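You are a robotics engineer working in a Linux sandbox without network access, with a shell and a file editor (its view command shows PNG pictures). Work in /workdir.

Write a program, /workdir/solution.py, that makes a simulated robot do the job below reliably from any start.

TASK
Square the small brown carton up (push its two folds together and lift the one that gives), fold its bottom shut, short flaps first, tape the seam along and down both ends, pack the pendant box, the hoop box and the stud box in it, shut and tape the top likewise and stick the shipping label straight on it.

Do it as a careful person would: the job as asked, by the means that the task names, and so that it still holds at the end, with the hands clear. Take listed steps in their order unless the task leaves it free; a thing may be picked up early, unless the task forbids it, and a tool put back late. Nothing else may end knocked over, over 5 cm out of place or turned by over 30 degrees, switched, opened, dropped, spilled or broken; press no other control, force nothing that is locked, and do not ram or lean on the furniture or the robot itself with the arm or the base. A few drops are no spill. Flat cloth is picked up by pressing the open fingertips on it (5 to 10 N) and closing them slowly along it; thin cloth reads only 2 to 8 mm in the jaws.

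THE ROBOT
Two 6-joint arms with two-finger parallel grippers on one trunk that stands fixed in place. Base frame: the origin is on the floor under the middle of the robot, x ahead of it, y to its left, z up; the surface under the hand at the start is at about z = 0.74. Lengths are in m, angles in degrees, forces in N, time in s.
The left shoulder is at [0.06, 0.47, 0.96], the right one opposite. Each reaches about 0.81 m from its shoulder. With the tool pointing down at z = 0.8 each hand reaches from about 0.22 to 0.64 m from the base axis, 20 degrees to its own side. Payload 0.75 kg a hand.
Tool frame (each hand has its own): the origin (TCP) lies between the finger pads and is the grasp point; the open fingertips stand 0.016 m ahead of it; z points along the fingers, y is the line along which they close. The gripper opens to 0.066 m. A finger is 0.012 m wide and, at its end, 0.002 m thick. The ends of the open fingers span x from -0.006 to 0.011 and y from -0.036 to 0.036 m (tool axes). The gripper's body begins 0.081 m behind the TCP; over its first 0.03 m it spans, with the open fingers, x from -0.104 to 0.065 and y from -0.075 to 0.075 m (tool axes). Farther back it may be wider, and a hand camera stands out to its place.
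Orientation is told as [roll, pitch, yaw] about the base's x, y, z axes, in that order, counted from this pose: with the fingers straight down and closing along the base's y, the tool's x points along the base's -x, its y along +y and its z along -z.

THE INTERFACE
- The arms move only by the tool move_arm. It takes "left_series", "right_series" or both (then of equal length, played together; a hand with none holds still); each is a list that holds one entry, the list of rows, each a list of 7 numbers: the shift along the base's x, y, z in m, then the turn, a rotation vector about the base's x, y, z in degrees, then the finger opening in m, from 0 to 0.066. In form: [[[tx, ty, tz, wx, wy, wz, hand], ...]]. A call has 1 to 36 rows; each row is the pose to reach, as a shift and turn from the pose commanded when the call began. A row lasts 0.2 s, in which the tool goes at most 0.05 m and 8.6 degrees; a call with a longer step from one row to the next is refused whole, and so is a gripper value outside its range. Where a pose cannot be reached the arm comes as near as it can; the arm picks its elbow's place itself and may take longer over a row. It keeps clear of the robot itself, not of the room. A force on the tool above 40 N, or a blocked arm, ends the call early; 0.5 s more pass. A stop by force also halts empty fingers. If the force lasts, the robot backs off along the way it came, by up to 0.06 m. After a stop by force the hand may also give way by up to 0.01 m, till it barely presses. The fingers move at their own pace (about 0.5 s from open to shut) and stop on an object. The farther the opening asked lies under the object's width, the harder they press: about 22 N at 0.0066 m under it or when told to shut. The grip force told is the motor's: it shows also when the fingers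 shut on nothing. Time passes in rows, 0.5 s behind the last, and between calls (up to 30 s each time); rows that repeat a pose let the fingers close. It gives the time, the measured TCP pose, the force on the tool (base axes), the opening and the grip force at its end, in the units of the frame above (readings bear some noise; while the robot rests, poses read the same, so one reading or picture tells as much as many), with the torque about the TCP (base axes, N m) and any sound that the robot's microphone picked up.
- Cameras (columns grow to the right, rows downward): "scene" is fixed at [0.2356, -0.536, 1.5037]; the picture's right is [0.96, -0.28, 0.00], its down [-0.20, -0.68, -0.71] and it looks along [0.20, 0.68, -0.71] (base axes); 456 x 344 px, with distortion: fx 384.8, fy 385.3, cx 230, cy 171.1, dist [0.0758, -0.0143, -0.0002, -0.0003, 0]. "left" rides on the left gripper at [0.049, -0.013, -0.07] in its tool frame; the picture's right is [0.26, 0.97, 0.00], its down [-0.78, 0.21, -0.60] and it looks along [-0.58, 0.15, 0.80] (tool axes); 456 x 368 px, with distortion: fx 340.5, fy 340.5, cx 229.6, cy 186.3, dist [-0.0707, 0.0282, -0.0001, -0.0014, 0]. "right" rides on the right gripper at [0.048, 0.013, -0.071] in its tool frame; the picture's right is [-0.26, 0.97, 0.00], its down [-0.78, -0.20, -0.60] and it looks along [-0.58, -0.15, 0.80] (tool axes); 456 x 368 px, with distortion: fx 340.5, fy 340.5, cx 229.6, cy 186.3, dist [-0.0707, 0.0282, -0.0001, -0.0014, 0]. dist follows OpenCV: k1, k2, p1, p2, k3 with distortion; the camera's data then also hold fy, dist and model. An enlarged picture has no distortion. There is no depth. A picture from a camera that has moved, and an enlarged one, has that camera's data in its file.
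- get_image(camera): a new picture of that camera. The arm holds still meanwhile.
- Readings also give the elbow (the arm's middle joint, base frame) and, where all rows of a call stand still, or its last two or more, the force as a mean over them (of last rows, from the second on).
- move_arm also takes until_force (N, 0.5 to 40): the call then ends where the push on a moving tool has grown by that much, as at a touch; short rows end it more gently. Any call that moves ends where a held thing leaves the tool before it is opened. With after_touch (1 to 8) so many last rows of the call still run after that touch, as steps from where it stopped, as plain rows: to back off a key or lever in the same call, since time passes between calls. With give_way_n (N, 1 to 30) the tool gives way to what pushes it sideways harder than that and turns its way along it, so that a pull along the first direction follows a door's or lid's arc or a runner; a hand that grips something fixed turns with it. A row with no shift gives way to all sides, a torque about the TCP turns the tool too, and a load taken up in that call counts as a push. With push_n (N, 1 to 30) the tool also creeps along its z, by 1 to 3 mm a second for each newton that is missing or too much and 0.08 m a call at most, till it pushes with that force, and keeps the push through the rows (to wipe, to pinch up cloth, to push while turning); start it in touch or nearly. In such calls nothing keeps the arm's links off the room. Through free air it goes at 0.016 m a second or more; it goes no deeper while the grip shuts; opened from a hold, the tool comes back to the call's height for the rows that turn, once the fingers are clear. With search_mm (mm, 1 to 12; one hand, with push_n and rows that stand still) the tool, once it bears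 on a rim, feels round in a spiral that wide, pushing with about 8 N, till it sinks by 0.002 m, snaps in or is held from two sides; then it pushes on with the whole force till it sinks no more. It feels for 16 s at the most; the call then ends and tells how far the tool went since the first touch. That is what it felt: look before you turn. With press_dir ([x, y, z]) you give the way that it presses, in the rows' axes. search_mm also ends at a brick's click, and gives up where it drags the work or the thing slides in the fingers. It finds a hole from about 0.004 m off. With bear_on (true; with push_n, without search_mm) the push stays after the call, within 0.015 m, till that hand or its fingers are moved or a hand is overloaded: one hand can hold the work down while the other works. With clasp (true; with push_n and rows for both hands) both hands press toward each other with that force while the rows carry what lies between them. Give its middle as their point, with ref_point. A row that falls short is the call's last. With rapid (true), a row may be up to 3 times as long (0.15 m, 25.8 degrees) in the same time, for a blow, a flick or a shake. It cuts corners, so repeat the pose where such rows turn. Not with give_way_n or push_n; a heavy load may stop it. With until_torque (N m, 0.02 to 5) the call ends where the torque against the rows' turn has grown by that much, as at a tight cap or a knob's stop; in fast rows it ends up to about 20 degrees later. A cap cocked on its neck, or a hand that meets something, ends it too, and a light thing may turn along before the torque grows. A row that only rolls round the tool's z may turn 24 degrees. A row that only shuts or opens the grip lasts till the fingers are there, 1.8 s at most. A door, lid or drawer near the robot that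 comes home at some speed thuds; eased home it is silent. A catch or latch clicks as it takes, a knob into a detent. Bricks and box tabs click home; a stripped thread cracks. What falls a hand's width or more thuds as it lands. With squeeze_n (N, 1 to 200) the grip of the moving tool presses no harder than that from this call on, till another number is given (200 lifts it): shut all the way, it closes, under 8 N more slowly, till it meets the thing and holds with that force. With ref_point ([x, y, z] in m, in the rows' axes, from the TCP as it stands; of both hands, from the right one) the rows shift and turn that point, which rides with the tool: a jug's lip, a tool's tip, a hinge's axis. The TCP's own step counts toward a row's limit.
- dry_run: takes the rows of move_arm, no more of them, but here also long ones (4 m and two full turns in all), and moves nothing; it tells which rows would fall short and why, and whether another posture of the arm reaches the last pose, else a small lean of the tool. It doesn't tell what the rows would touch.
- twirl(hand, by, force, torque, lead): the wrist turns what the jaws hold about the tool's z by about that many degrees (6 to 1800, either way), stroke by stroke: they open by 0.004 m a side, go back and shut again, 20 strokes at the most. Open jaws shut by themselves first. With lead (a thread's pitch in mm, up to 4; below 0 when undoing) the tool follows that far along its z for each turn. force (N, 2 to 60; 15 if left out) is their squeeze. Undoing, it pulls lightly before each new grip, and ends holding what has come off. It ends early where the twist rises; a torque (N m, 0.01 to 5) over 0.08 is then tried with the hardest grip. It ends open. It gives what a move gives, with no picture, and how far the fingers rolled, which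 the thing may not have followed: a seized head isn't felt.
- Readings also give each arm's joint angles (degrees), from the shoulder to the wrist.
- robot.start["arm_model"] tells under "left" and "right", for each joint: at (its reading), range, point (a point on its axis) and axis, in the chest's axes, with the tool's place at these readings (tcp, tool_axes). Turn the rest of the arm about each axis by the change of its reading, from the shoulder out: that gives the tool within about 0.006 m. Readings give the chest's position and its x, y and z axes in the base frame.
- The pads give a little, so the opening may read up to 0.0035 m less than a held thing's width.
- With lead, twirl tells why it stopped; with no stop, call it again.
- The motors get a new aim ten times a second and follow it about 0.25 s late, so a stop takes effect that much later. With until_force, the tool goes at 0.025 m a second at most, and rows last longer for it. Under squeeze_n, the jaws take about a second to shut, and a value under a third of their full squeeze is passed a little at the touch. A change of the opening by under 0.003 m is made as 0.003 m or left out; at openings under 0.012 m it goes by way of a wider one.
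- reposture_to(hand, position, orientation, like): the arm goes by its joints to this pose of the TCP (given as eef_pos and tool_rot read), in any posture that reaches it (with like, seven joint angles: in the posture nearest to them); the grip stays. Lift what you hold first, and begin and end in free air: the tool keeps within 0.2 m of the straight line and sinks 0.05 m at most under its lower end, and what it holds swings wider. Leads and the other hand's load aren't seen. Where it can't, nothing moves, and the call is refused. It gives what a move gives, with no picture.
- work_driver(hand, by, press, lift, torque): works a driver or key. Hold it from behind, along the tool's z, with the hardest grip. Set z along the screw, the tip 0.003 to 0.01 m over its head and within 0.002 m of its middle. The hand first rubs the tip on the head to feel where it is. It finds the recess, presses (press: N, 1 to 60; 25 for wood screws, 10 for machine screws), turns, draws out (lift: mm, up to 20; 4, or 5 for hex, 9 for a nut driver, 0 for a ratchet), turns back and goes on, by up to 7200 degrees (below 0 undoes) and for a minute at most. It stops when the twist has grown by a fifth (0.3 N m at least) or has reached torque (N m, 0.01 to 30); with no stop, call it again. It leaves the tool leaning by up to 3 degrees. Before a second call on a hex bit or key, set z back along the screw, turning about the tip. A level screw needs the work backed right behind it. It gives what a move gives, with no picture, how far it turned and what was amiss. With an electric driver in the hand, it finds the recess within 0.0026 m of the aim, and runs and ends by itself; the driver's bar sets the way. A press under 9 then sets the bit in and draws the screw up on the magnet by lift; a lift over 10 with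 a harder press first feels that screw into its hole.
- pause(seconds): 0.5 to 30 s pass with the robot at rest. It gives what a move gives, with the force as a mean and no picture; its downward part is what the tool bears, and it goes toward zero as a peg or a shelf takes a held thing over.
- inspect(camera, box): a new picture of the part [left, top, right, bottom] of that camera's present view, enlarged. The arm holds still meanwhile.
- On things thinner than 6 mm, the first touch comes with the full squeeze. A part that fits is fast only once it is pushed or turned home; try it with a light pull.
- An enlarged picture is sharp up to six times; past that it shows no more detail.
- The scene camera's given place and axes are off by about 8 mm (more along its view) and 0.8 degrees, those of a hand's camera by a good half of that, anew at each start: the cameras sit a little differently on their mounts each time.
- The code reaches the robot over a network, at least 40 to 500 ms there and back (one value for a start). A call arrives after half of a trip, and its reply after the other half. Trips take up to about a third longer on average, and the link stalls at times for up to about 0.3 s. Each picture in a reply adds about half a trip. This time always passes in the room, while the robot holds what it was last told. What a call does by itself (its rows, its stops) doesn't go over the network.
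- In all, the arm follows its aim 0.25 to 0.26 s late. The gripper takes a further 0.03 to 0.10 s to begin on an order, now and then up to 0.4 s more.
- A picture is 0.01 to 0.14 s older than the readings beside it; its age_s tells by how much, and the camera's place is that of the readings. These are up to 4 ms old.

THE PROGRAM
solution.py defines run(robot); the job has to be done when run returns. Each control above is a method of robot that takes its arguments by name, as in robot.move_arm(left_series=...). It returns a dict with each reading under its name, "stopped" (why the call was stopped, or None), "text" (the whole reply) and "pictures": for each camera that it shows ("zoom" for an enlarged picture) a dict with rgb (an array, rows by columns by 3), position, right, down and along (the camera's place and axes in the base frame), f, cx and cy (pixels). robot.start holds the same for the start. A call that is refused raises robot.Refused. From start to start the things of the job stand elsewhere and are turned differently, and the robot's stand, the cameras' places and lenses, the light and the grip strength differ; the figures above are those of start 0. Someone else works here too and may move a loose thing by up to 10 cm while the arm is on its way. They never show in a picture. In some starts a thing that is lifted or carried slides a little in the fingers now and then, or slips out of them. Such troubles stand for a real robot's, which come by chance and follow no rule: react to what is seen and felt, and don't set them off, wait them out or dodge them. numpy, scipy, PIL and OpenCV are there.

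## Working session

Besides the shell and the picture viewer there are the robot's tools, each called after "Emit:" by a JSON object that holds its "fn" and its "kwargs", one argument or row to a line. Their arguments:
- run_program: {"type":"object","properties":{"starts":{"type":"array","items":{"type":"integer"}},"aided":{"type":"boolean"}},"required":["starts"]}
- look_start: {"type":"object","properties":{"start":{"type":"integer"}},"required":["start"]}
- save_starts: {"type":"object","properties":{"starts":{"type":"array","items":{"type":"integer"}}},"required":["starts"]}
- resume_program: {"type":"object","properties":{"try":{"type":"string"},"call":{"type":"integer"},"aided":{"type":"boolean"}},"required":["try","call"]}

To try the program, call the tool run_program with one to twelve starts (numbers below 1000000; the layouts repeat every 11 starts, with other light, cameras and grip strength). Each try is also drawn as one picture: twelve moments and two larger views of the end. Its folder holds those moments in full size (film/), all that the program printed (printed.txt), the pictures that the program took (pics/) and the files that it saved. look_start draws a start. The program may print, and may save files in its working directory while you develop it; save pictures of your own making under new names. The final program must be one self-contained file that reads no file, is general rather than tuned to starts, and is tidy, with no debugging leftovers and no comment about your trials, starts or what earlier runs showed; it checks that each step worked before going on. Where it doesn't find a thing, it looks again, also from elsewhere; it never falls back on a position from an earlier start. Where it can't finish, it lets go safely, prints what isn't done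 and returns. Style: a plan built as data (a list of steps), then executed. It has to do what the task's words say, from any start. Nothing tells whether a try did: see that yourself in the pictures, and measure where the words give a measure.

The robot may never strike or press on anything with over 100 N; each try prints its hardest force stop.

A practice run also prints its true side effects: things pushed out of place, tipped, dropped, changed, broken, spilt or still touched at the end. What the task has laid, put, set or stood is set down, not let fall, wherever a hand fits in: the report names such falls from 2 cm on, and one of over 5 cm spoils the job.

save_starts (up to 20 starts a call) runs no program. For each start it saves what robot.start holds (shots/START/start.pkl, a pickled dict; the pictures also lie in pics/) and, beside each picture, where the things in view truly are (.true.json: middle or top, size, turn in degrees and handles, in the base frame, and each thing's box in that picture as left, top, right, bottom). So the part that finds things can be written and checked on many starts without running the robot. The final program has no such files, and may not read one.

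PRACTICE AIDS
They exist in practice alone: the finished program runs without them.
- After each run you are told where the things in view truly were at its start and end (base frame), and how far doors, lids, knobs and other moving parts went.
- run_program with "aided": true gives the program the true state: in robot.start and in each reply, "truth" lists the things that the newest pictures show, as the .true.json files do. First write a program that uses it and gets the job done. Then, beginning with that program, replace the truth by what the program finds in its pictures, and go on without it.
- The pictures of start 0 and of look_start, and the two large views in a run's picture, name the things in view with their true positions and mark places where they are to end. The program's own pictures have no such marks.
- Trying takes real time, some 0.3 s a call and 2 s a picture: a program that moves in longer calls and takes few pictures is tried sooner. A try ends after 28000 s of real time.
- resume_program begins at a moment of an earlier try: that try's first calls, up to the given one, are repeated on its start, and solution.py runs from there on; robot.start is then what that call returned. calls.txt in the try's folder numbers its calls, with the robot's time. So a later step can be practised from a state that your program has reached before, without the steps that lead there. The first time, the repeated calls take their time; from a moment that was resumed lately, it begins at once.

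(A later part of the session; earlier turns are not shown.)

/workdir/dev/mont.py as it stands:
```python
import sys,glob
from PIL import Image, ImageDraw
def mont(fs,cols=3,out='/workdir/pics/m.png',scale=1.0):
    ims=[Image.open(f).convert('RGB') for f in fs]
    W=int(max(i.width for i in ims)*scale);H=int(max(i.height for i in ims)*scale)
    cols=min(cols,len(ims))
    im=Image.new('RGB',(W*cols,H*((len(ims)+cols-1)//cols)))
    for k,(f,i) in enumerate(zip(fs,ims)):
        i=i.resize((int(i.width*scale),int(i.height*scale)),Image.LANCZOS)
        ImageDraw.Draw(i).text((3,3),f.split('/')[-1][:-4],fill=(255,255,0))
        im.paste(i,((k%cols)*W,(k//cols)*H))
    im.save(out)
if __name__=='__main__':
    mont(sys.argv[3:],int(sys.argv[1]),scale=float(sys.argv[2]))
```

View /workdir/pics/c.png

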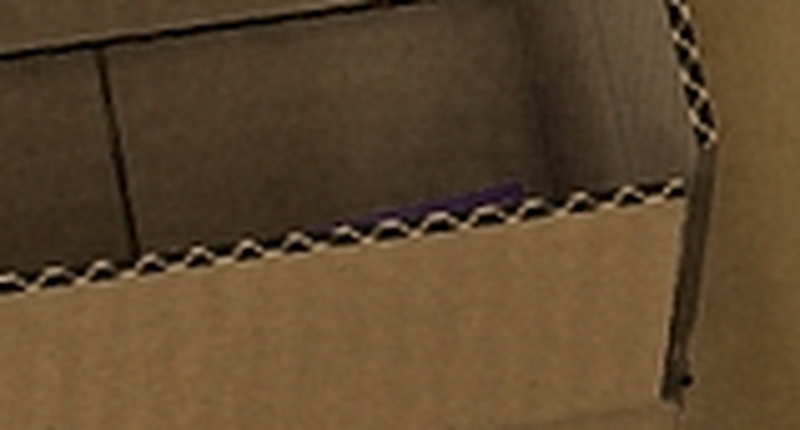

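Emit:
{"fn": "run_program", "kwargs": {
  "starts": [1071,1072,1073,1074,1075,1076]
}}

```text
start 1071: the program ran to its end; ended at 1735 s after 1006 calls; force stops 1, the hardest at 43 N; side effects: none; picture: runs/156_start1071/film.png
truly, at the start (base frame, m): pendant box middle [0.44, 0.081, 0.757], turned 13.0 degrees; small brown carton inside top [0.391, 0.392, 0.818], turned -127.0 degrees; hoop box middle [0.287, -0.03, 0.757], turned 49.0 degrees; stud box middle [0.482, -0.109, 0.757], turned 145.0 degrees; shipping label middle [0.594, 0.053, 0.815], turned -101.0 degrees; small brown carton left bottom flap middle [0.374, 0.436, 0.748], turned to 0.0 degrees (shut 90.0, open 0.0); small brown carton front bottom flap middle [0.356, 0.418, 0.742], turned to 0.0 degrees (shut 90.0, open 0.0); small brown carton left wall middle [0.438, 0.388, 0.748], turned to 2.0 degrees (shut 90.0, open 0.0); small brown carton back bottom flap middle [0.266, 0.298, 0.751], turned to 0.0 degrees (shut 90.0, open 0.0); small brown carton left top flap middle [0.502, 0.341, 0.748], turned to 0.0 degrees (shut 90.0, open 0.0); small brown carton back wall middle [0.334, 0.248, 0.751], turned to 178.0 degrees (shut 90.0, open 0.0); small brown carton front top flap middle [0.49, 0.318, 0.742], turned to 0.0 degrees (shut 90.0, open 0.0); small brown carton right wall middle [0.318, 0.228, 0.744], turned to 2.0 degrees (shut 90.0, open 0.0); red tape gun middle [0.404, 0.604, 0.769], turned 10.0 degrees; small brown carton back top flap middle [0.401, 0.198, 0.751], turned to 0.0 degrees (shut 90.0, open 0.0); black fan pendant middle [0.505, -0.215, 0.77], turned -90.0 degrees
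truly, at the end (base frame, m): small brown carton middle [0.48, -0.087, 0.787], turned -90.0 degrees; shipping label middle [0.365, -0.085, 0.835], turned 179.0 degrees; red tape gun middle [0.412, 0.598, 0.769], turned 4.0 degrees
truly, parts that move: small brown carton left bottom flap turns from 90 (shut) to 0 (open) degrees: 0 at the start, -0.5 to 95.7 on the way, 89.7 at the end; small brown carton front bottom flap turns from 90 (shut) to 0 (open) degrees: 0 at the start, -0.1 to 90.3 on the way, 90 at the end; small brown carton left wall turns from 90 (shut) to 0 (open) degrees: 2 at the start, 2 to 135 on the way, 89.6 at the end; small brown carton back bottom flap turns from 90 (shut) to 0 (open) degrees: 0 at the start, 0 to 90.3 on the way, 90 at the end; small brown carton left top flap turns from 90 (shut) to 0 (open) degrees: 0 at the start, 0 to 96.7 on the way, 89.9 at the end; small brown carton back wall turns from 90 (shut) to 0 (open) degrees: 178 at the start, 45 to 178 on the way, 90.4 at the end; small brown carton front top flap turns from 90 (shut) to 0 (open) degrees: 0 at the start, -1.7 to 90.3 on the way, 90.1 at the end; small brown carton right wall turns from 90 (shut) to 0 (open) degrees: 2 at the start, 2 to 135 on the way, 89.6 at the end
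lift_fold: stopped in row 19 (right hand): the force on the tool passed its limit at 43 N (the readings are from after the stop); the commanded pose is now the measured one
lift_fold: stopped in row 20 (right hand): the arm was blocked (hand on something outside); the commanded pose is now the measured one

start 1072: the program ran to its end; ended at 1394 s after 896 calls; force stops 0; side effects: none; picture: runs/156_start1072/film.png
truly, at the start (base frame, m): pendant box middle [0.284, -0.09, 0.757], turned -120.0 degrees; small brown carton inside top [0.28, 0.275, 0.818], turned -90.0 degrees; hoop box middle [0.411, -0.108, 0.757], turned -145.0 degrees; stud box middle [0.503, 0.13, 0.757], turned 129.0 degrees; shipping label middle [0.513, -0.05, 0.815], turned -90.0 degrees; small brown carton right wall middle [0.32, 0.1, 0.744], turned to 2.0 degrees (shut 90.0, open 0.0); small brown carton right bottom flap middle [0.24, 0.1, 0.744], turned to -0.0 degrees (shut 90.0, open 0.0); small brown carton back wall middle [0.32, 0.125, 0.751], turned to 178.0 degrees (shut 90.0, open 0.0); small brown carton left wall middle [0.32, 0.3, 0.748], turned to 2.0 degrees (shut 90.0, open 0.0); small brown carton back bottom flap middle [0.236, 0.125, 0.751], turned to 0.0 degrees (shut 90.0, open 0.0); small brown carton left top flap middle [0.4, 0.3, 0.748], turned to 0.0 degrees (shut 90.0, open 0.0); small brown carton front top flap middle [0.404, 0.275, 0.742], turned to 0.0 degrees (shut 90.0, open 0.0); small brown carton right top flap middle [0.4, 0.1, 0.744], turned to -0.0 degrees (shut 90.0, open 0.0); small brown carton left bottom flap middle [0.24, 0.3, 0.748], turned to 0.0 degrees (shut 90.0, open 0.0); small brown carton back top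 flap middle [0.404, 0.125, 0.751], turned to 0.0 degrees (shut 90.0, open 0.0); small brown carton front bottom flap middle [0.236, 0.275, 0.742], turned to 0.0 degrees (shut 90.0, open 0.0)
truly, at the end (base frame, m): small brown carton middle [0.469, 0.102, 0.787], turned -102.0 degrees; shipping label middle [0.356, 0.128, 0.835], turned -12.0 degrees; red tape gun middle [0.359, 0.508, 0.769], turned 16.0 degrees; small brown carton left wall middle [0.414, 0.217, 0.787], turned to 89.6 degrees (shut 90.0, open 0.0); small brown carton left top flap middle [0.407, 0.18, 0.829], turned to 89.9 degrees (shut 90.0, open 0.0); hook bar middle [0.447, -0.52, 0.748], turned -90.0 degrees; small brown carton back top flap middle [0.356, 0.125, 0.833], turned to 90.2 degrees (shut 90.0, open 0.0); small brown carton back wall middle [0.318, 0.133, 0.787], turned to 90.4 degrees (shut 90.0, open 0.0); small brown carton front top flap middle [0.431, 0.11, 0.833], turned to 90.2 degrees (shut 90.0, open 0.0)
truly, parts that move: small brown carton right wall turns from 90 (shut) to 0 (open) degrees: 2 at the start, 2 to 135 on the way, 89.6 at the end; small brown carton right bottom flap turns from 90 (shut) to 0 (open) degrees: -0 at the start, -0 to 95.5 on the way, 89.7 at the end; small brown carton back wall turns from 90 (shut) to 0 (open) degrees: 178 at the start, 45 to 178 on the way, 90.4 at the end; small brown carton left wall turns from 90 (shut) to 0 (open) degrees: 2 at the start, 2 to 135 on the way, 89.6 at the end; small brown carton back bottom flap turns from 90 (shut) to 0 (open) degrees: 0 at the start, 0 to 90.3 on the way, 90 at the end; small brown carton left top flap turns from 90 (shut) to 0 (open) degrees: 0 at the start, 0 to 94 on the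 way, 89.9 at the end; small brown carton front top flap turns from 90 (shut) to 0 (open) degrees: 0 at the start, -0.9 to 90.3 on the way, 90.2 at the end; small brown carton right top flap turns from 90 (shut) to 0 (open) degrees: -0 at the start, -0 to 94.2 on the way, 89.9 at the end
lift_fold: the carton is not to be seen

start 1073: the program ran to its end; ended at 1304 s after 877 calls; force stops 0; side effects: none; picture: runs/156_start1073/film.png
truly, at the start (base frame, m): small brown carton middle [0.503, 0.249, 0.742], turned -84.0 degrees; pendant box middle [0.326, -0.148, 0.757], turned -89.0 degrees; small brown carton inside top [0.464, 0.245, 0.818], turned -84.0 degrees; hoop box middle [0.521, -0.03, 0.757], turned 5.0 degrees; stud box middle [0.41, -0.189, 0.757], turned -104.0 degrees; shipping label middle [0.622, -0.084, 0.815], turned -106.0 degrees; small brown carton left bottom flap middle [0.421, 0.266, 0.748], turned to 0.0 degrees (shut 90.0, open 0.0); small brown carton front bottom flap middle [0.42, 0.24, 0.742], turned to 0.0 degrees (shut 90.0, open 0.0); small brown carton left wall middle [0.501, 0.274, 0.748], turned to 2.0 degrees (shut 90.0, open 0.0); small brown carton back bottom flap middle [0.434, 0.091, 0.751], turned to 0.0 degrees (shut 90.0, open 0.0); small brown carton left top flap middle [0.58, 0.281, 0.748], turned to 0.0 degrees (shut 90.0, open 0.0); small brown carton back wall middle [0.518, 0.099, 0.751], turned to 178.0 degrees (shut 90.0, open 0.0); small brown carton right bottom flap middle [0.441, 0.067, 0.744], turned to -0.0 degrees (shut 90.0, open 0.0); small brown carton front top flap middle [0.587, 0.257, 0.742], turned to 0.0 degrees (shut 90.0, open 0.0); small brown carton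 back top flap middle [0.601, 0.107, 0.751], turned to 0.0 degrees (shut 90.0, open 0.0); red tape gun middle [0.454, 0.504, 0.769], turned 10.0 degrees
truly, at the end (base frame, m): shipping label middle [0.365, 0.131, 0.835], turned -9.0 degrees; red tape gun middle [0.459, 0.505, 0.769], turned 15.0 degrees; small brown carton left wall middle [0.42, 0.223, 0.787], turned to 89.5 degrees (shut 90.0, open 0.0); small brown carton left top flap middle [0.413, 0.185, 0.829], turned to 90.0 degrees (shut 90.0, open 0.0); small brown carton back top flap middle [0.362, 0.13, 0.833], turned to 90.3 degrees (shut 90.0, open 0.0); small brown carton back wall middle [0.324, 0.137, 0.787], turned to 90.5 degrees (shut 90.0, open 0.0); small brown carton front top flap middle [0.438, 0.116, 0.833], turned to 90.2 degrees (shut 90.0, open 0.0)
truly, parts that move: small brown carton left bottom flap turns from 90 (shut) to 0 (open) degrees: 0 at the start, 0 to 96.1 on the way, 89.7 at the end; small brown carton front bottom flap turns from 90 (shut) to 0 (open) degrees: 0 at the start, -0.4 to 90.3 on the way, 90 at the end; small brown carton left wall turns from 90 (shut) to 0 (open) degrees: 2 at the start, 2 to 135 on the way, 89.5 at the end; small brown carton back bottom flap turns from 90 (shut) to 0 (open) degrees: 0 at the start, -1.1 to 90.3 on the way, 90 at the end; small brown carton left top flap turns from 90 (shut) to 0 (open) degrees: 0 at the start, 0 to 95 on the way, 90 at the end; small brown carton back wall turns from 90 (shut) to 0 (open) degrees: 178 at the start, 45 to 178 on the way, 90.5 at the end; small brown carton right bottom flap turns from 90 (shut) to 0 (open) degrees: -0 at the start, -0 to 95.8 on the way, 89.7 at the end; small brown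 carton front top flap turns from 90 (shut) to 0 (open) degrees: 0 at the start, -1.5 to 90.3 on the way, 90.2 at the end
place_for_folding: the carton is not to be seen

start 1074: the program ran to its end; ended at 1243 s after 832 calls; force stops 0; side effects: none; picture: runs/156_start1074/film.png
truly, at the start (base frame, m): pendant box middle [0.26, -0.044, 0.757], turned 0.0 degrees; small brown carton inside top [0.33, 0.275, 0.818], turned -90.0 degrees; hoop box middle [0.549, 0.082, 0.757], turned -180.0 degrees; stud box middle [0.413, -0.146, 0.757], turned 34.0 degrees; shipping label middle [0.563, -0.05, 0.815], turned -90.0 degrees; hook bar middle [0.497, -0.52, 0.748], turned -90.0 degrees; small brown carton left wall middle [0.37, 0.3, 0.748], turned to 2.0 degrees (shut 90.0, open 0.0); small brown carton back wall middle [0.37, 0.125, 0.751], turned to 178.0 degrees (shut 90.0, open 0.0); small brown carton left bottom flap middle [0.29, 0.3, 0.748], turned to 0.0 degrees (shut 90.0, open 0.0); small brown carton front bottom flap middle [0.286, 0.275, 0.742], turned to 0.0 degrees (shut 90.0, open 0.0); small brown carton back bottom flap middle [0.286, 0.125, 0.751], turned to 0.0 degrees (shut 90.0, open 0.0); small brown carton left top flap middle [0.45, 0.3, 0.748], turned to 0.0 degrees (shut 90.0, open 0.0); small brown carton front top flap middle [0.454, 0.275, 0.742], turned to 0.0 degrees (shut 90.0, open 0.0); small brown carton back top flap middle [0.454, 0.125, 0.751], turned to 0.0 degrees (shut 90.0, open 0.0); rack foot middle [0.605, -0.52, 0.859], turned -90.0 degrees; red tape gun middle [0.404, 0.504, 0.769], turned 10.0 degrees
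truly, at the end (base frame, m): small brown carton middle [0.461, 0.107, 0.787], turned -101.0 degrees; shipping label middle [0.347, 0.127, 0.835], turned -12.0 degrees; red tape gun middle [0.412, 0.502, 0.769], turned 15.0 degrees; small brown carton left wall middle [0.405, 0.221, 0.787], turned to 89.6 degrees (shut 90.0, open 0.0); small brown carton left top flap middle [0.398, 0.184, 0.829], turned to 89.9 degrees (shut 90.0, open 0.0); small brown carton back top flap middle [0.347, 0.128, 0.833], turned to 90.3 degrees (shut 90.0, open 0.0); small brown carton back wall middle [0.31, 0.136, 0.787], turned to 90.4 degrees (shut 90.0, open 0.0); hook bar middle [0.497, -0.52, 0.748], turned -90.0 degrees; small brown carton front top flap middle [0.423, 0.114, 0.833], turned to 90.2 degrees (shut 90.0, open 0.0)
truly, parts that move: small brown carton left wall turns from 90 (shut) to 0 (open) degrees: 2 at the start, 2 to 135 on the way, 89.6 at the end; small brown carton back wall turns from 90 (shut) to 0 (open) degrees: 178 at the start, 45 to 178 on the way, 90.4 at the end; small brown carton left bottom flap turns from 90 (shut) to 0 (open) degrees: 0 at the start, 0 to 96.4 on the way, 89.7 at the end; small brown carton front bottom flap turns from 90 (shut) to 0 (open) degrees: 0 at the start, -0.7 to 90.3 on the way, 90 at the end; small brown carton back bottom flap turns from 90 (shut) to 0 (open) degrees: 0 at the start, 0 to 90.3 on the way, 90 at the end; small brown carton left top flap turns from 90 (shut) to 0 (open) degrees: 0 at the start, 0 to 96.2 on the way, 89.9 at the end; small brown carton front top flap turns from 90 (shut) to 0 (open) degrees: 0 at the start, -2.1 to 90.3 on the way, 90.2 at the end; small brown carton back top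 flap turns from 90 (shut) to 0 (open) degrees: 0 at the start, -0.5 to 90.3 on the way, 90.3 at the end

start 1075: the program ran to its end; ended at 1319 s after 885 calls; force stops 0; side effects: none; picture: runs/156_start1075/film.png
truly, at the start (base frame, m): small brown carton middle [0.394, 0.352, 0.742], turned -97.0 degrees; pendant box middle [0.268, 0.061, 0.757], turned 78.0 degrees; small brown carton inside top [0.355, 0.357, 0.818], turned -97.0 degrees; hoop box middle [0.376, -0.038, 0.757], turned 11.0 degrees; stud box middle [0.581, 0.184, 0.757], turned -147.0 degrees; shipping label middle [0.581, 0.043, 0.815], turned -86.0 degrees; small brown carton right bottom flap middle [0.295, 0.188, 0.744], turned to -0.0 degrees (shut 90.0, open 0.0); small brown carton right wall middle [0.374, 0.178, 0.744], turned to 2.0 degrees (shut 90.0, open 0.0); small brown carton back bottom flap middle [0.294, 0.213, 0.751], turned to 0.0 degrees (shut 90.0, open 0.0); small brown carton back wall middle [0.377, 0.203, 0.751], turned to 178.0 degrees (shut 90.0, open 0.0); small brown carton left bottom flap middle [0.318, 0.386, 0.748], turned to 0.0 degrees (shut 90.0, open 0.0); small brown carton right top flap middle [0.453, 0.169, 0.744], turned to -0.0 degrees (shut 90.0, open 0.0); small brown carton front bottom flap middle [0.311, 0.362, 0.742], turned to 0.0 degrees (shut 90.0, open 0.0); small brown carton back top flap middle [0.46, 0.193, 0.751], turned to 0.0 degrees (shut 90.0, open 0.0); small brown carton left wall middle [0.397, 0.377, 0.748], turned to 2.0 degrees (shut 90.0, open 0.0); black fan pendant middle [0.505, -0.165, 0.77], turned -90.0 degrees
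truly, at the end (base frame, m): small brown carton middle [0.417, 0.211, 0.787], turned -90.0 degrees; shipping label middle [0.3, 0.206, 0.835], turned 0.0 degrees; small brown carton left top flap middle [0.34, 0.274, 0.829], turned to 89.8 degrees (shut 90.0, open 0.0); small brown carton left wall middle [0.34, 0.312, 0.787], turned to 89.6 degrees (shut 90.0, open 0.0); small brown carton back top flap middle [0.302, 0.21, 0.833], turned to 90.1 degrees (shut 90.0, open 0.0); small brown carton back wall middle [0.263, 0.21, 0.787], turned to 90.4 degrees (shut 90.0, open 0.0); small brown carton front top flap middle [0.379, 0.211, 0.833], turned to 90.1 degrees (shut 90.0, open 0.0); red tape gun middle [0.416, 0.651, 0.769], turned 11.0 degrees; small brown carton right top flap middle [0.34, 0.147, 0.829], turned to 89.8 degrees (shut 90.0, open 0.0); small brown carton right bottom flap middle [0.34, 0.147, 0.745], turned to 89.7 degrees (shut 90.0, open 0.0); small brown carton right wall middle [0.341, 0.109, 0.787], turned to 89.6 degrees (shut 90.0, open 0.0)
truly, parts that move: small brown carton right bottom flap turns from 90 (shut) to 0 (open) degrees: -0 at the start, -0 to 94 on the way, 89.7 at the end; small brown carton right wall turns from 90 (shut) to 0 (open) degrees: 2 at the start, 2 to 135 on the way, 89.6 at the end; small brown carton back bottom flap turns from 90 (shut) to 0 (open) degrees: 0 at the start, 0 to 90.3 on the way, 90 at the end; small brown carton back wall turns from 90 (shut) to 0 (open) degrees: 178 at the start, 45 to 178 on the way, 90.4 at the end; small brown carton left bottom flap turns from 90 (shut) to 0 (open) degrees: 0 at the start, 0 to 94 on the way, 89.7 at the end; small brown carton right top flap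 turns from 90 (shut) to 0 (open) degrees: -0 at the start, -0 to 92.6 on the way, 89.8 at the end; small brown carton front bottom flap turns from 90 (shut) to 0 (open) degrees: 0 at the start, 0 to 90.3 on the way, 90 at the end; small brown carton back top flap turns from 90 (shut) to 0 (open) degrees: 0 at the start, -0.6 to 90.3 on the way, 90.1 at the end

start 1076: the program ran to its end; ended at 1284 s after 888 calls; force stops 0; side effects: none; picture: runs/156_start1076/film.png
truly, at the start (base frame, m): pendant box middle [0.392, 0.043, 0.757], turned -158.0 degrees; small brown carton inside top [0.349, 0.346, 0.819], turned -92.0 degrees; hoop box middle [0.362, -0.093, 0.757], turned 152.0 degrees; stud box middle [0.539, -0.011, 0.757], turned 48.0 degrees; shipping label middle [0.658, 0.084, 0.815], turned -90.0 degrees; small brown carton left wall middle [0.389, 0.37, 0.748], turned to 2.0 degrees (shut 90.0, open 0.0); small brown carton left bottom flap middle [0.31, 0.372, 0.748], turned to 0.0 degrees (shut 90.0, open 0.0); small brown carton front bottom flap middle [0.305, 0.347, 0.742], turned to -0.0 degrees (shut 90.0, open 0.0); small brown carton left top flap middle [0.469, 0.368, 0.748], turned to 0.0 degrees (shut 90.0, open 0.0); small brown carton front top flap middle [0.473, 0.342, 0.742], turned to -0.0 degrees (shut 90.0, open 0.0); small brown carton back wall middle [0.385, 0.195, 0.751], turned to 178.0 degrees (shut 90.0, open 0.0); small brown carton back bottom flap middle [0.301, 0.197, 0.751], turned to 0.0 degrees (shut 90.0, open 0.0); small brown carton back top flap middle [0.469, 0.193, 0.751], turned to 0.0 degrees (shut 90.0, open 0.0); small brown carton right wall middle [0.384, 0.169, 0.744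], turned to 2.0 degrees (shut 90.0, open 0.0); small brown carton right bottom flap middle [0.304, 0.172, 0.744], turned to -0.0 degrees (shut 90.0, open 0.0); small brown carton right top flap middle [0.464, 0.168, 0.744], turned to -0.0 degrees (shut 90.0, open 0.0)
truly, at the end (base frame, m): small brown carton middle [0.406, -0.063, 0.787], turned -91.0 degrees; shipping label middle [0.293, -0.063, 0.835], turned 180.0 degrees; red tape gun middle [0.487, 0.57, 0.769], turned -8.0 degrees
truly, parts that move: small brown carton left wall turns from 90 (shut) to 0 (open) degrees: 2 at the start, 2 to 135 on the way, 89.6 at the end; small brown carton left bottom flap turns from 90 (shut) to 0 (open) degrees: 0 at the start, 0 to 96 on the way, 89.7 at the end; small brown carton front bottom flap turns from 90 (shut) to 0 (open) degrees: -0 at the start, -1 to 90.3 on the way, 90 at the end; small brown carton left top flap turns from 90 (shut) to 0 (open) degrees: 0 at the start, 0 to 96.3 on the way, 89.9 at the end; small brown carton front top flap turns from 90 (shut) to 0 (open) degrees: -0 at the start, -2.3 to 90.3 on the way, 90.1 at the end; small brown carton back wall turns from 90 (shut) to 0 (open) degrees: 178 at the start, 45 to 178 on the way, 90.4 at the end; small brown carton back bottom flap turns from 90 (shut) to 0 (open) degrees: 0 at the start, 0 to 90.3 on the way, 90 at the end; small brown carton back top flap turns from 90 (shut) to 0 (open) degrees: 0 at the start, -0.5 to 90.3 on the way, 90.2 at the end
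take_gun: stopped in row 15 (left hand): the held thing left the tool; the commanded pose is now the measured one
```

```bash
cd /workdir && python3 dev/judge.py '156_*'; cat src/g_erect.py
```

```text
# ---------------------------------------------------------------- squaring the carton up

NEAR_SPOT, FAR_SPOT = 0.03 * X, 0.2 * X     # where the flat carton is pressed to slide it, and to swing it round
TWIST = 2.4                                 # the fingertips turn it by so many radians for each metre that it slides


class Erecting(Bench):
    @property
    def squared(self):
        return self.blank.values[3] > 72

    def slide_route(self, spot, start, goal):
        """Places (x, y and yaw) by way of which a spot of the flat carton slides, so that it passes the other things.
        The carton tends to trail behind that spot."""
        outline = np.array([(x, y, 0) for x in np.linspace(-0.104, 0.254, 10) for y in np.linspace(-0.122, 0.122, 7)]) - spot
        lever = spot[0] - HALF_WIDE
        blocks = [block for name, block in self.bot.blocks.items() if name not in ('table', 'stand', 'carton')]

        def score(corners):
            path, legs = np.linspace(corners[:-1], corners[1:], 6)[1:].reshape(-1, 3), np.diff(corners, axis=0)
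            points = np.array([at_height(place, TABLE) + outline @ spin(place[2]).T for place in path])
            room = np.min([block.distance(points) for block in blocks], (0, 2))
            yaws = corners[1:, 2] - legs[:, 2] / 2
            trailing = (legs[:, 1] * cos(yaws) - legs[:, 0] * sin(yaws)) * lever / (lever ** 2 + 0.113 ** 2)
            amiss = np.r_[0.012 - room, self.edge + 0.06 - points[..., 0].mean(1), 0.275 - path[:, 0],
                          norm(path[:, :2] - self.left.shoulder[:2]) - 0.58,
                          abs(np.radians(legs[:, 2]) - trailing) / TWIST - norm(legs[:, :2])]
            return -amiss.clip(0).sum() - norm(legs * [1, 1, 0.002]).sum() / 20

        chance, best = np.random.default_rng(0), np.linspace(start, goal, 5)
        result = score(best)
        for _ in range(1200):
            trial = best.copy()
            trial[chance.integers(1, 4)] += chance.normal(0, 1, 3) * [0.03, 0.03, 8] * chance.choice([0.2, 1, 2])
            result, best = max((result, best), (score(trial), trial), key=lambda pair: pair[0])
        return best[1:]

    def slide_blank(self):
        """Draws the flat carton to where both hands reach its folds."""
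        blank = self.blank
        place = np.array([min(np.clip(self.edge + 0.115, 0.31, 0.35), self.label.tip[0] - 0.135), 0.01, -90])
        for slack in (1, 1, 1.2, 1.4, 1.6, 2):
            askew = wrap(blank.values[2] - place[2])
            spot = NEAR_SPOT if abs(askew) < 50 else FAR_SPOT
            start = np.r_[(blank.centre + blank.axes @ spot)[:2], place[2] + askew]
            if self.squared or np.all(abs(start - place) < slack * np.array([0.012, 0.02, 5])):
                return
            self.drag(blank, [self.left], spot, TABLE + 0.01, self.slide_route(spot, start, place) - start)
            self.peer(self.left, blank.centre + 0.05 * blank.axes[:, 0])
            self.find(blank)
        raise Failed('the flat carton does not slide into place')

    def touch_table(self, hand, tip, axes):
        poses = [by_tip(at_height(tip, TABLE + z), axes, 0) for z in (0.08, 0.03, 0.014)]
        self.bot.travel(hand, poses, ['table', 'carton'])
        self.bot.fly(hand, poses[1])
        self.bot.go(hand, poses[2], step=0.008)
        if not self.bot.touch(hand, -UP, 0.036):
            raise Failed(f'the {hand.side} hand does not feel the table')

    def feel(self, hand, direction, height):
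        """Steps along at one height till the hand is held back."""
        for _ in range(14):
            self.bot.shift(hand, 0.005 * direction + 0.7 * (height - hand.pos[2]) * UP)
            if -hand.lag @ direction > 0.005:
                return
        raise Failed('the folds of the carton are not where they were seen')

    def lift_fold(self):
        """Pushes the folds together and lifts the right one, which gives."""
        bot, left, right, blank = self.bot, self.left, self.right, self.blank
        yaw, u = blank.values[2], blank.axes[:, 0]
        if self.squared:
            return
        self.touch_table(left, blank.centre - 0.12 * u, tilt(yaw, 19, 180))
        if blank.values[3] > 14:
            return
        self.touch_table(right, blank.centre + 0.27 * u, tilt(yaw + 180, 15))
        height = right.pos[2] + 0.005
        bot.go(right, (at_height(right.p, height),))
        self.feel(right, -u, height)
        hinge = right.pos + TIP * right.R[:, 2] - 0.015 * u - arc(2, u, 2 * HALF_WIDE)

        def at(rise):
            ease = np.clip((rise - 35) / 30, 0, 1) * (0.009 * u - 0.003 * UP)
            return by_tip(hinge + arc(rise, u, 2 * HALF_WIDE) + ease, tilt(yaw + 180, 15 + rise / 4))

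        bot.go(right, *map(at, (10, 20, 30, 40, 50, 60, 70, 77)), step=0.01)
        bot.go(right, *map(at, range(70, 29, -10)), step=0.02)
        bot.fly(right, (right.p + 0.07 * u + 0.02 * UP,))
        blank.values = np.r_[blank.values[:2] - 0.015 * u[:2], yaw, 30]
        self.find(blank, ())
        if blank.values[3] < 14:
            raise Failed('the fold of the carton has not risen')

    def overbend(self):
        """Takes the raised fold between the spread fingers and bends it well past square, since it springs back."""
        bot, left, right, blank = self.bot, self.left, self.right, self.blank
        yaw, u = blank.values[2], blank.axes[:, 0]

        def at(rise, up=0.0, lean=20.0):
            axes = tilt(yaw + 180, lean, 90)
            front = axes[:, 1] * -np.sign(axes[:, 1] @ u)
            return by_tip(hinge + arc(rise, u, 2 * HALF_WIDE) + up * UP - OPEN / 2 * front, axes, OPEN)

        if self.squared:
            return
        hinge, first = blank.hinge - 0.03 * u + 0.006 * UP, max(18, blank.values[3] - 16)
        start = at(first)
        above = start[0] + 0.03 * u + 0.07 * UP, *start[1:]
        if norm(right.p - above[0]) > 0.15:
            bot.travel(right, [above, start, at(90), at(143)], ['carton', 'table'])
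        bot.fly(right, above, (start[0] + 0.04 * UP,))
        bot.go(right, start, step=0.012)
        self.feel(right, -u, start[0][2])
        hinge = hinge + right.p - start[0]
        bot.go(right, *[at(max(rise, first), 0.002) for rise in range(26, 51, 8)], step=0.01)
        heel = left.p + left.R @ [-0.006, 0, TIP]
        leaning = [tilt(yaw, lean, 180) for lean in (25, 31, 37)]
        bot.go(left, *[by_tip(heel + 0.006 * axes[:, 0], axes) for axes in leaning], swing=3)
        bot.go(right, at(60, 0.001), at(70, -0.002, 18), at(80, -0.006, 15), at(87, -0.011, 12), *[at(92, -0.015, 12)] * 8,
               step=0.01)
        bot.shift(left, 0.012 * UP - 0.02 * u, step=0.01)
        bot.fly(left, (left.p - 0.1 * u + 0.04 * UP,), (left.p - 0.15 * u + 0.15 * UP,))
        bot.go(right, *[at(rise, np.interp(rise, [100, 125], [-0.014, 0]), np.interp(rise, [90, 110, 143], [12, 10, 22]))
                        for rise in (100, 110, 120, 130, 137, 143)], step=0.01)
        bot.go(right, *[at(rise, 0.004, 16) for rise in range(132, 91, -10)], step=0.01)
        bot.fly(right, (right.p + 0.04 * u + 0.06 * UP,), (right.p + 0.2 * u + 0.08 * UP,))
        blank.values = np.r_[blank.values[:3], 86]
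        self.note(blank)
        self.find(blank)
        if not self.squared:
            raise Failed('the carton has sprung back')

    def see_blank(self):
        self.park()
        self.find(self.blank)
```

View /workdir/pics/m.png

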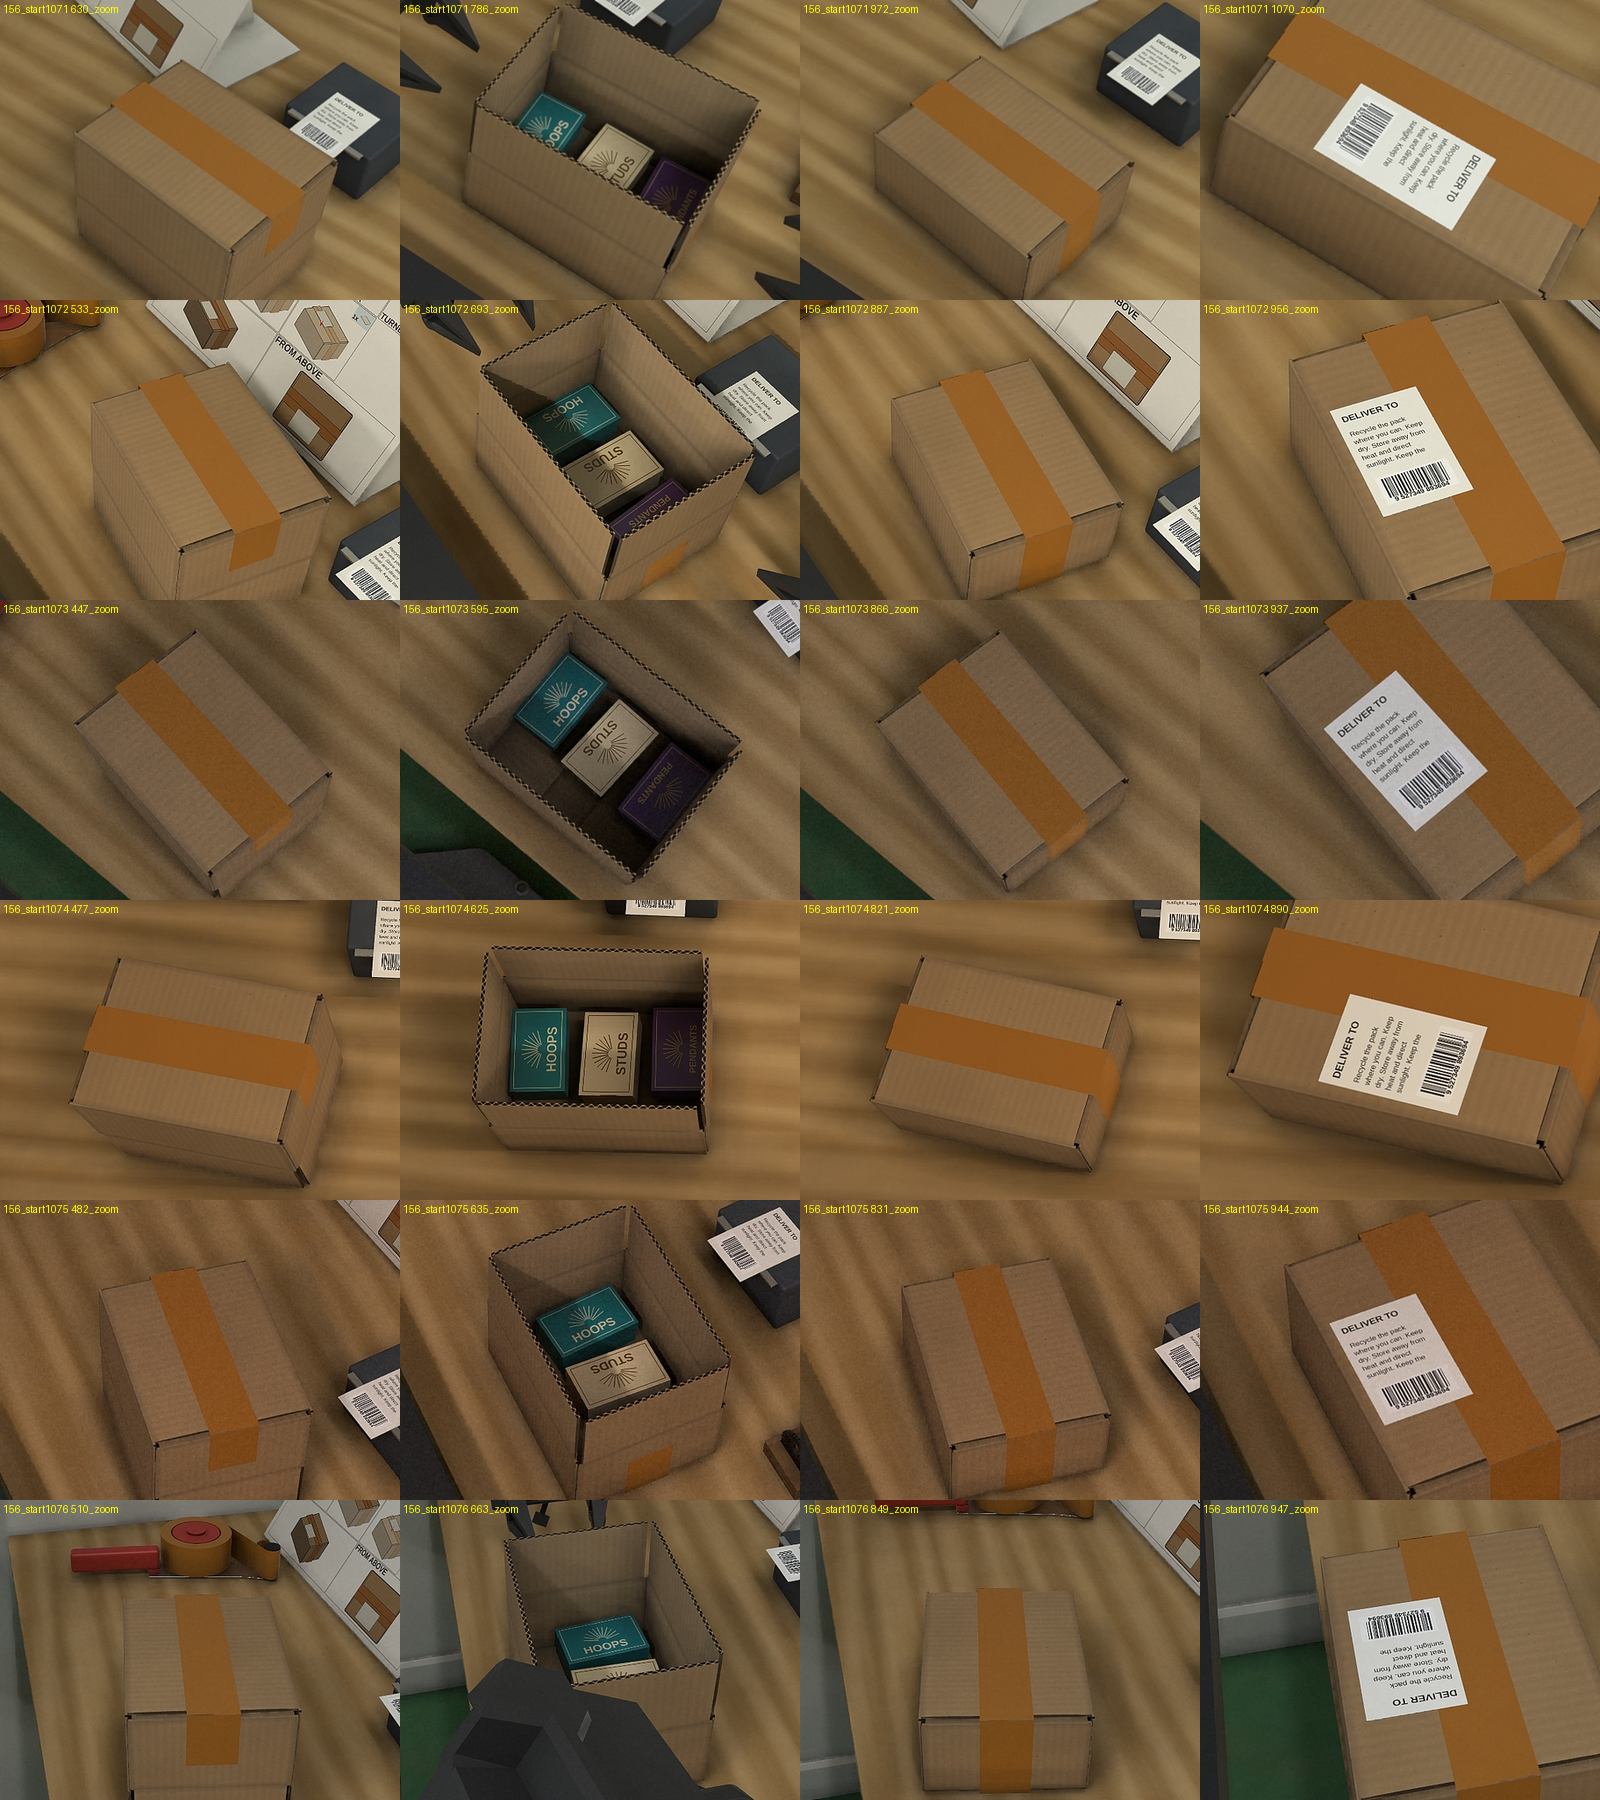

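```bash
cd /workdir && C=runs/156_start1071/pics; ls $C/*.png | xargs -n1 basename | sort -n | awk -F_ '$1>150 && $1<420' | sed 's/.png//' | tr '\n' ' '; echo; sed -n 150,345p runs/156_start1071/calls.txt | awk '{printf "%s:%s:%s  ", $1,$2,substr($4,1,4)} END {print ""}'; ls runs/156_start1071 runs/156_start1071/film
```

```text
160_zoom 161_left 168_zoom 169_right 182_right 186_zoom 187_left 190_zoom 191_left 200_zoom 201_left 204_zoom 205_left 213_zoom 214_left 217_zoom 218_left 226_zoom 227_left 266_zoom 271_zoom 272_left 280_zoom 281_left 319_zoom 323_zoom 324_left 333_zoom 334_left 336_zoom 337_left 345_zoom 346_left 379_zoom 380_right 402_zoom 411_zoom 
150:262.1:move  151:264.2:move  152:265.7:move  153:266.1:get_  154:268.1:repo  155:269.8:repo  156:270.1:insp  157:270.6:get_  158:275.2:repo  159:276.9:repo  160:277.2:insp  161:277.8:get_  162:279.6:repo  163:281.1:move  164:282.3:move  165:289.3:move  166:290.8:move  167:291.9:repo  168:293.4:repo  169:293.7:insp  170:294.4:get_  171:300.9:repo  172:301.2:insp  173:301.7:get_  174:305.6:repo  175:307.0:move  176:308.3:move  177:311.3:move  178:312.8:move  179:314.0:repo  180:315.4:repo  181:315.7:insp  182:316.2:get_  183:322.9:repo  184:323.2:insp  185:323.8:get_  186:327.9:repo  187:329.4:move  188:330.7:move  189:333.6:move  190:335.1:move  191:336.2:repo  192:337.6:repo  193:337.9:insp  194:338.5:get_  195:342.6:move  196:344.4:repo  197:346.1:repo  198:347.3:move  199:348.6:move  200:349.7:move  201:350.8:move  202:351.8:move  203:352.9:move  204:354.4:move  205:356.4:repo  206:358.2:repo  207:359.5:move  208:360.8:move  209:361.8:move  210:362.9:move  211:363.9:move  212:364.9:move  213:366.0:move  214:367.1:move  215:368.1:move  216:369.2:move  217:370.2:move  218:371.4:move  219:372.4:move  220:373.5:move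  221:374.5:move  222:375.5:move  223:380.1:move  224:384.7:move  225:387.4:move  226:389.3:repo  227:391.1:repo  228:393.0:repo  229:394.9:repo  230:395.3:insp  231:399.9:move  232:401.7:repo  233:403.4:repo  234:403.7:insp  235:404.2:get_  236:407.9:repo  237:409.5:move  238:410.8:move  239:413.2:move  240:414.6:move  241:415.8:repo  242:417.1:repo  243:417.5:insp  244:417.9:get_  245:422.4:move  246:424.2:repo  247:425.9:repo  248:427.2:move  249:428.5:move  250:429.5:move  251:430.6:move  252:431.7:move  253:432.7:move  254:433.7:move  255:434.8:move  256:436.7:repo  257:438.5:repo  258:439.7:move  259:441.0:move  260:442.0:move  261:443.0:move  262:444.1:move  263:445.2:move  264:446.2:move  265:447.3:move  266:448.3:move  267:449.3:move  268:450.4:move  269:451.4:move  270:452.5:move  271:453.6:move  272:458.2:move  273:462.9:move  274:465.5:move  275:467.4:repo  276:469.2:repo  277:471.1:repo  278:472.9:repo  279:473.4:insp  280:478.5:move  281:480.3:repo  282:482.1:repo  283:482.5:insp  284:483.0:get_  285:487.0:repo  286:488.4:move  287:489.7:move  288:493.2:move  289:494.7:move  290:495.9:repo  291:497.3:repo  292:497.6:insp  293:498.1:get_  294:504.3:repo  295:504.7:insp  296:505.2:get_  297:509.1:repo  298:510.5:move  299:511.9:move  300:514.9:move  301:516.3:move  302:517.5:repo  303:518.9:repo  304:519.2:insp  305:519.7:get_  306:523.6:move  307:525.5:repo  308:527.3:repo  309:528.6:move  310:529.8:move  311:530.8:move  312:531.9:move  313:533.0:move  314:534.1:move  315:535.1:move  316:536.3:move  317:538.1:repo  318:540.0:repo  319:541.2:move  320:542.4:move  321:543.5:move  322:544.6:move  323:545.6:move  324:546.6:move  325:547.6:move  326:548.7:move  327:549.7:move  328:550.7:move  329:551.7:move  330:552.8:move  331:553.9:move  332:554.9:move  333:560.4:move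  334:563.0:move  335:564.4:move  336:564.9:insp  337:565.4:get_  338:578.1:move  339:579.8:move  340:580.9:move  341:582.0:move  342:583.0:move  343:584.1:move  344:585.1:move  345:586.1:move  
runs/156_start1071:
calls.txt
film
film.png
pics
printed.txt
solution.py

runs/156_start1071/film:
00_0s.png
01_41s.png
02_91s.png
03_159s.png
04_253s.png
05_402s.png
06_612s.png
07_802s.png
08_989s.png
09_1156s.png
10_1423s.png
11_1735s.png
```

```bash
cd /workdir && C=runs/156_start1071/pics; python3 dev/mont.py 4 0.85 $C/{213_zoom,217_zoom,226_zoom,227_left,266_zoom,271_zoom,280_zoom,281_left,319_zoom,323_zoom,345_zoom,346_left,379_zoom,380_right,402_zoom}.png runs/156_start1071/film/05_402s.png
```

```text
(no output)
```

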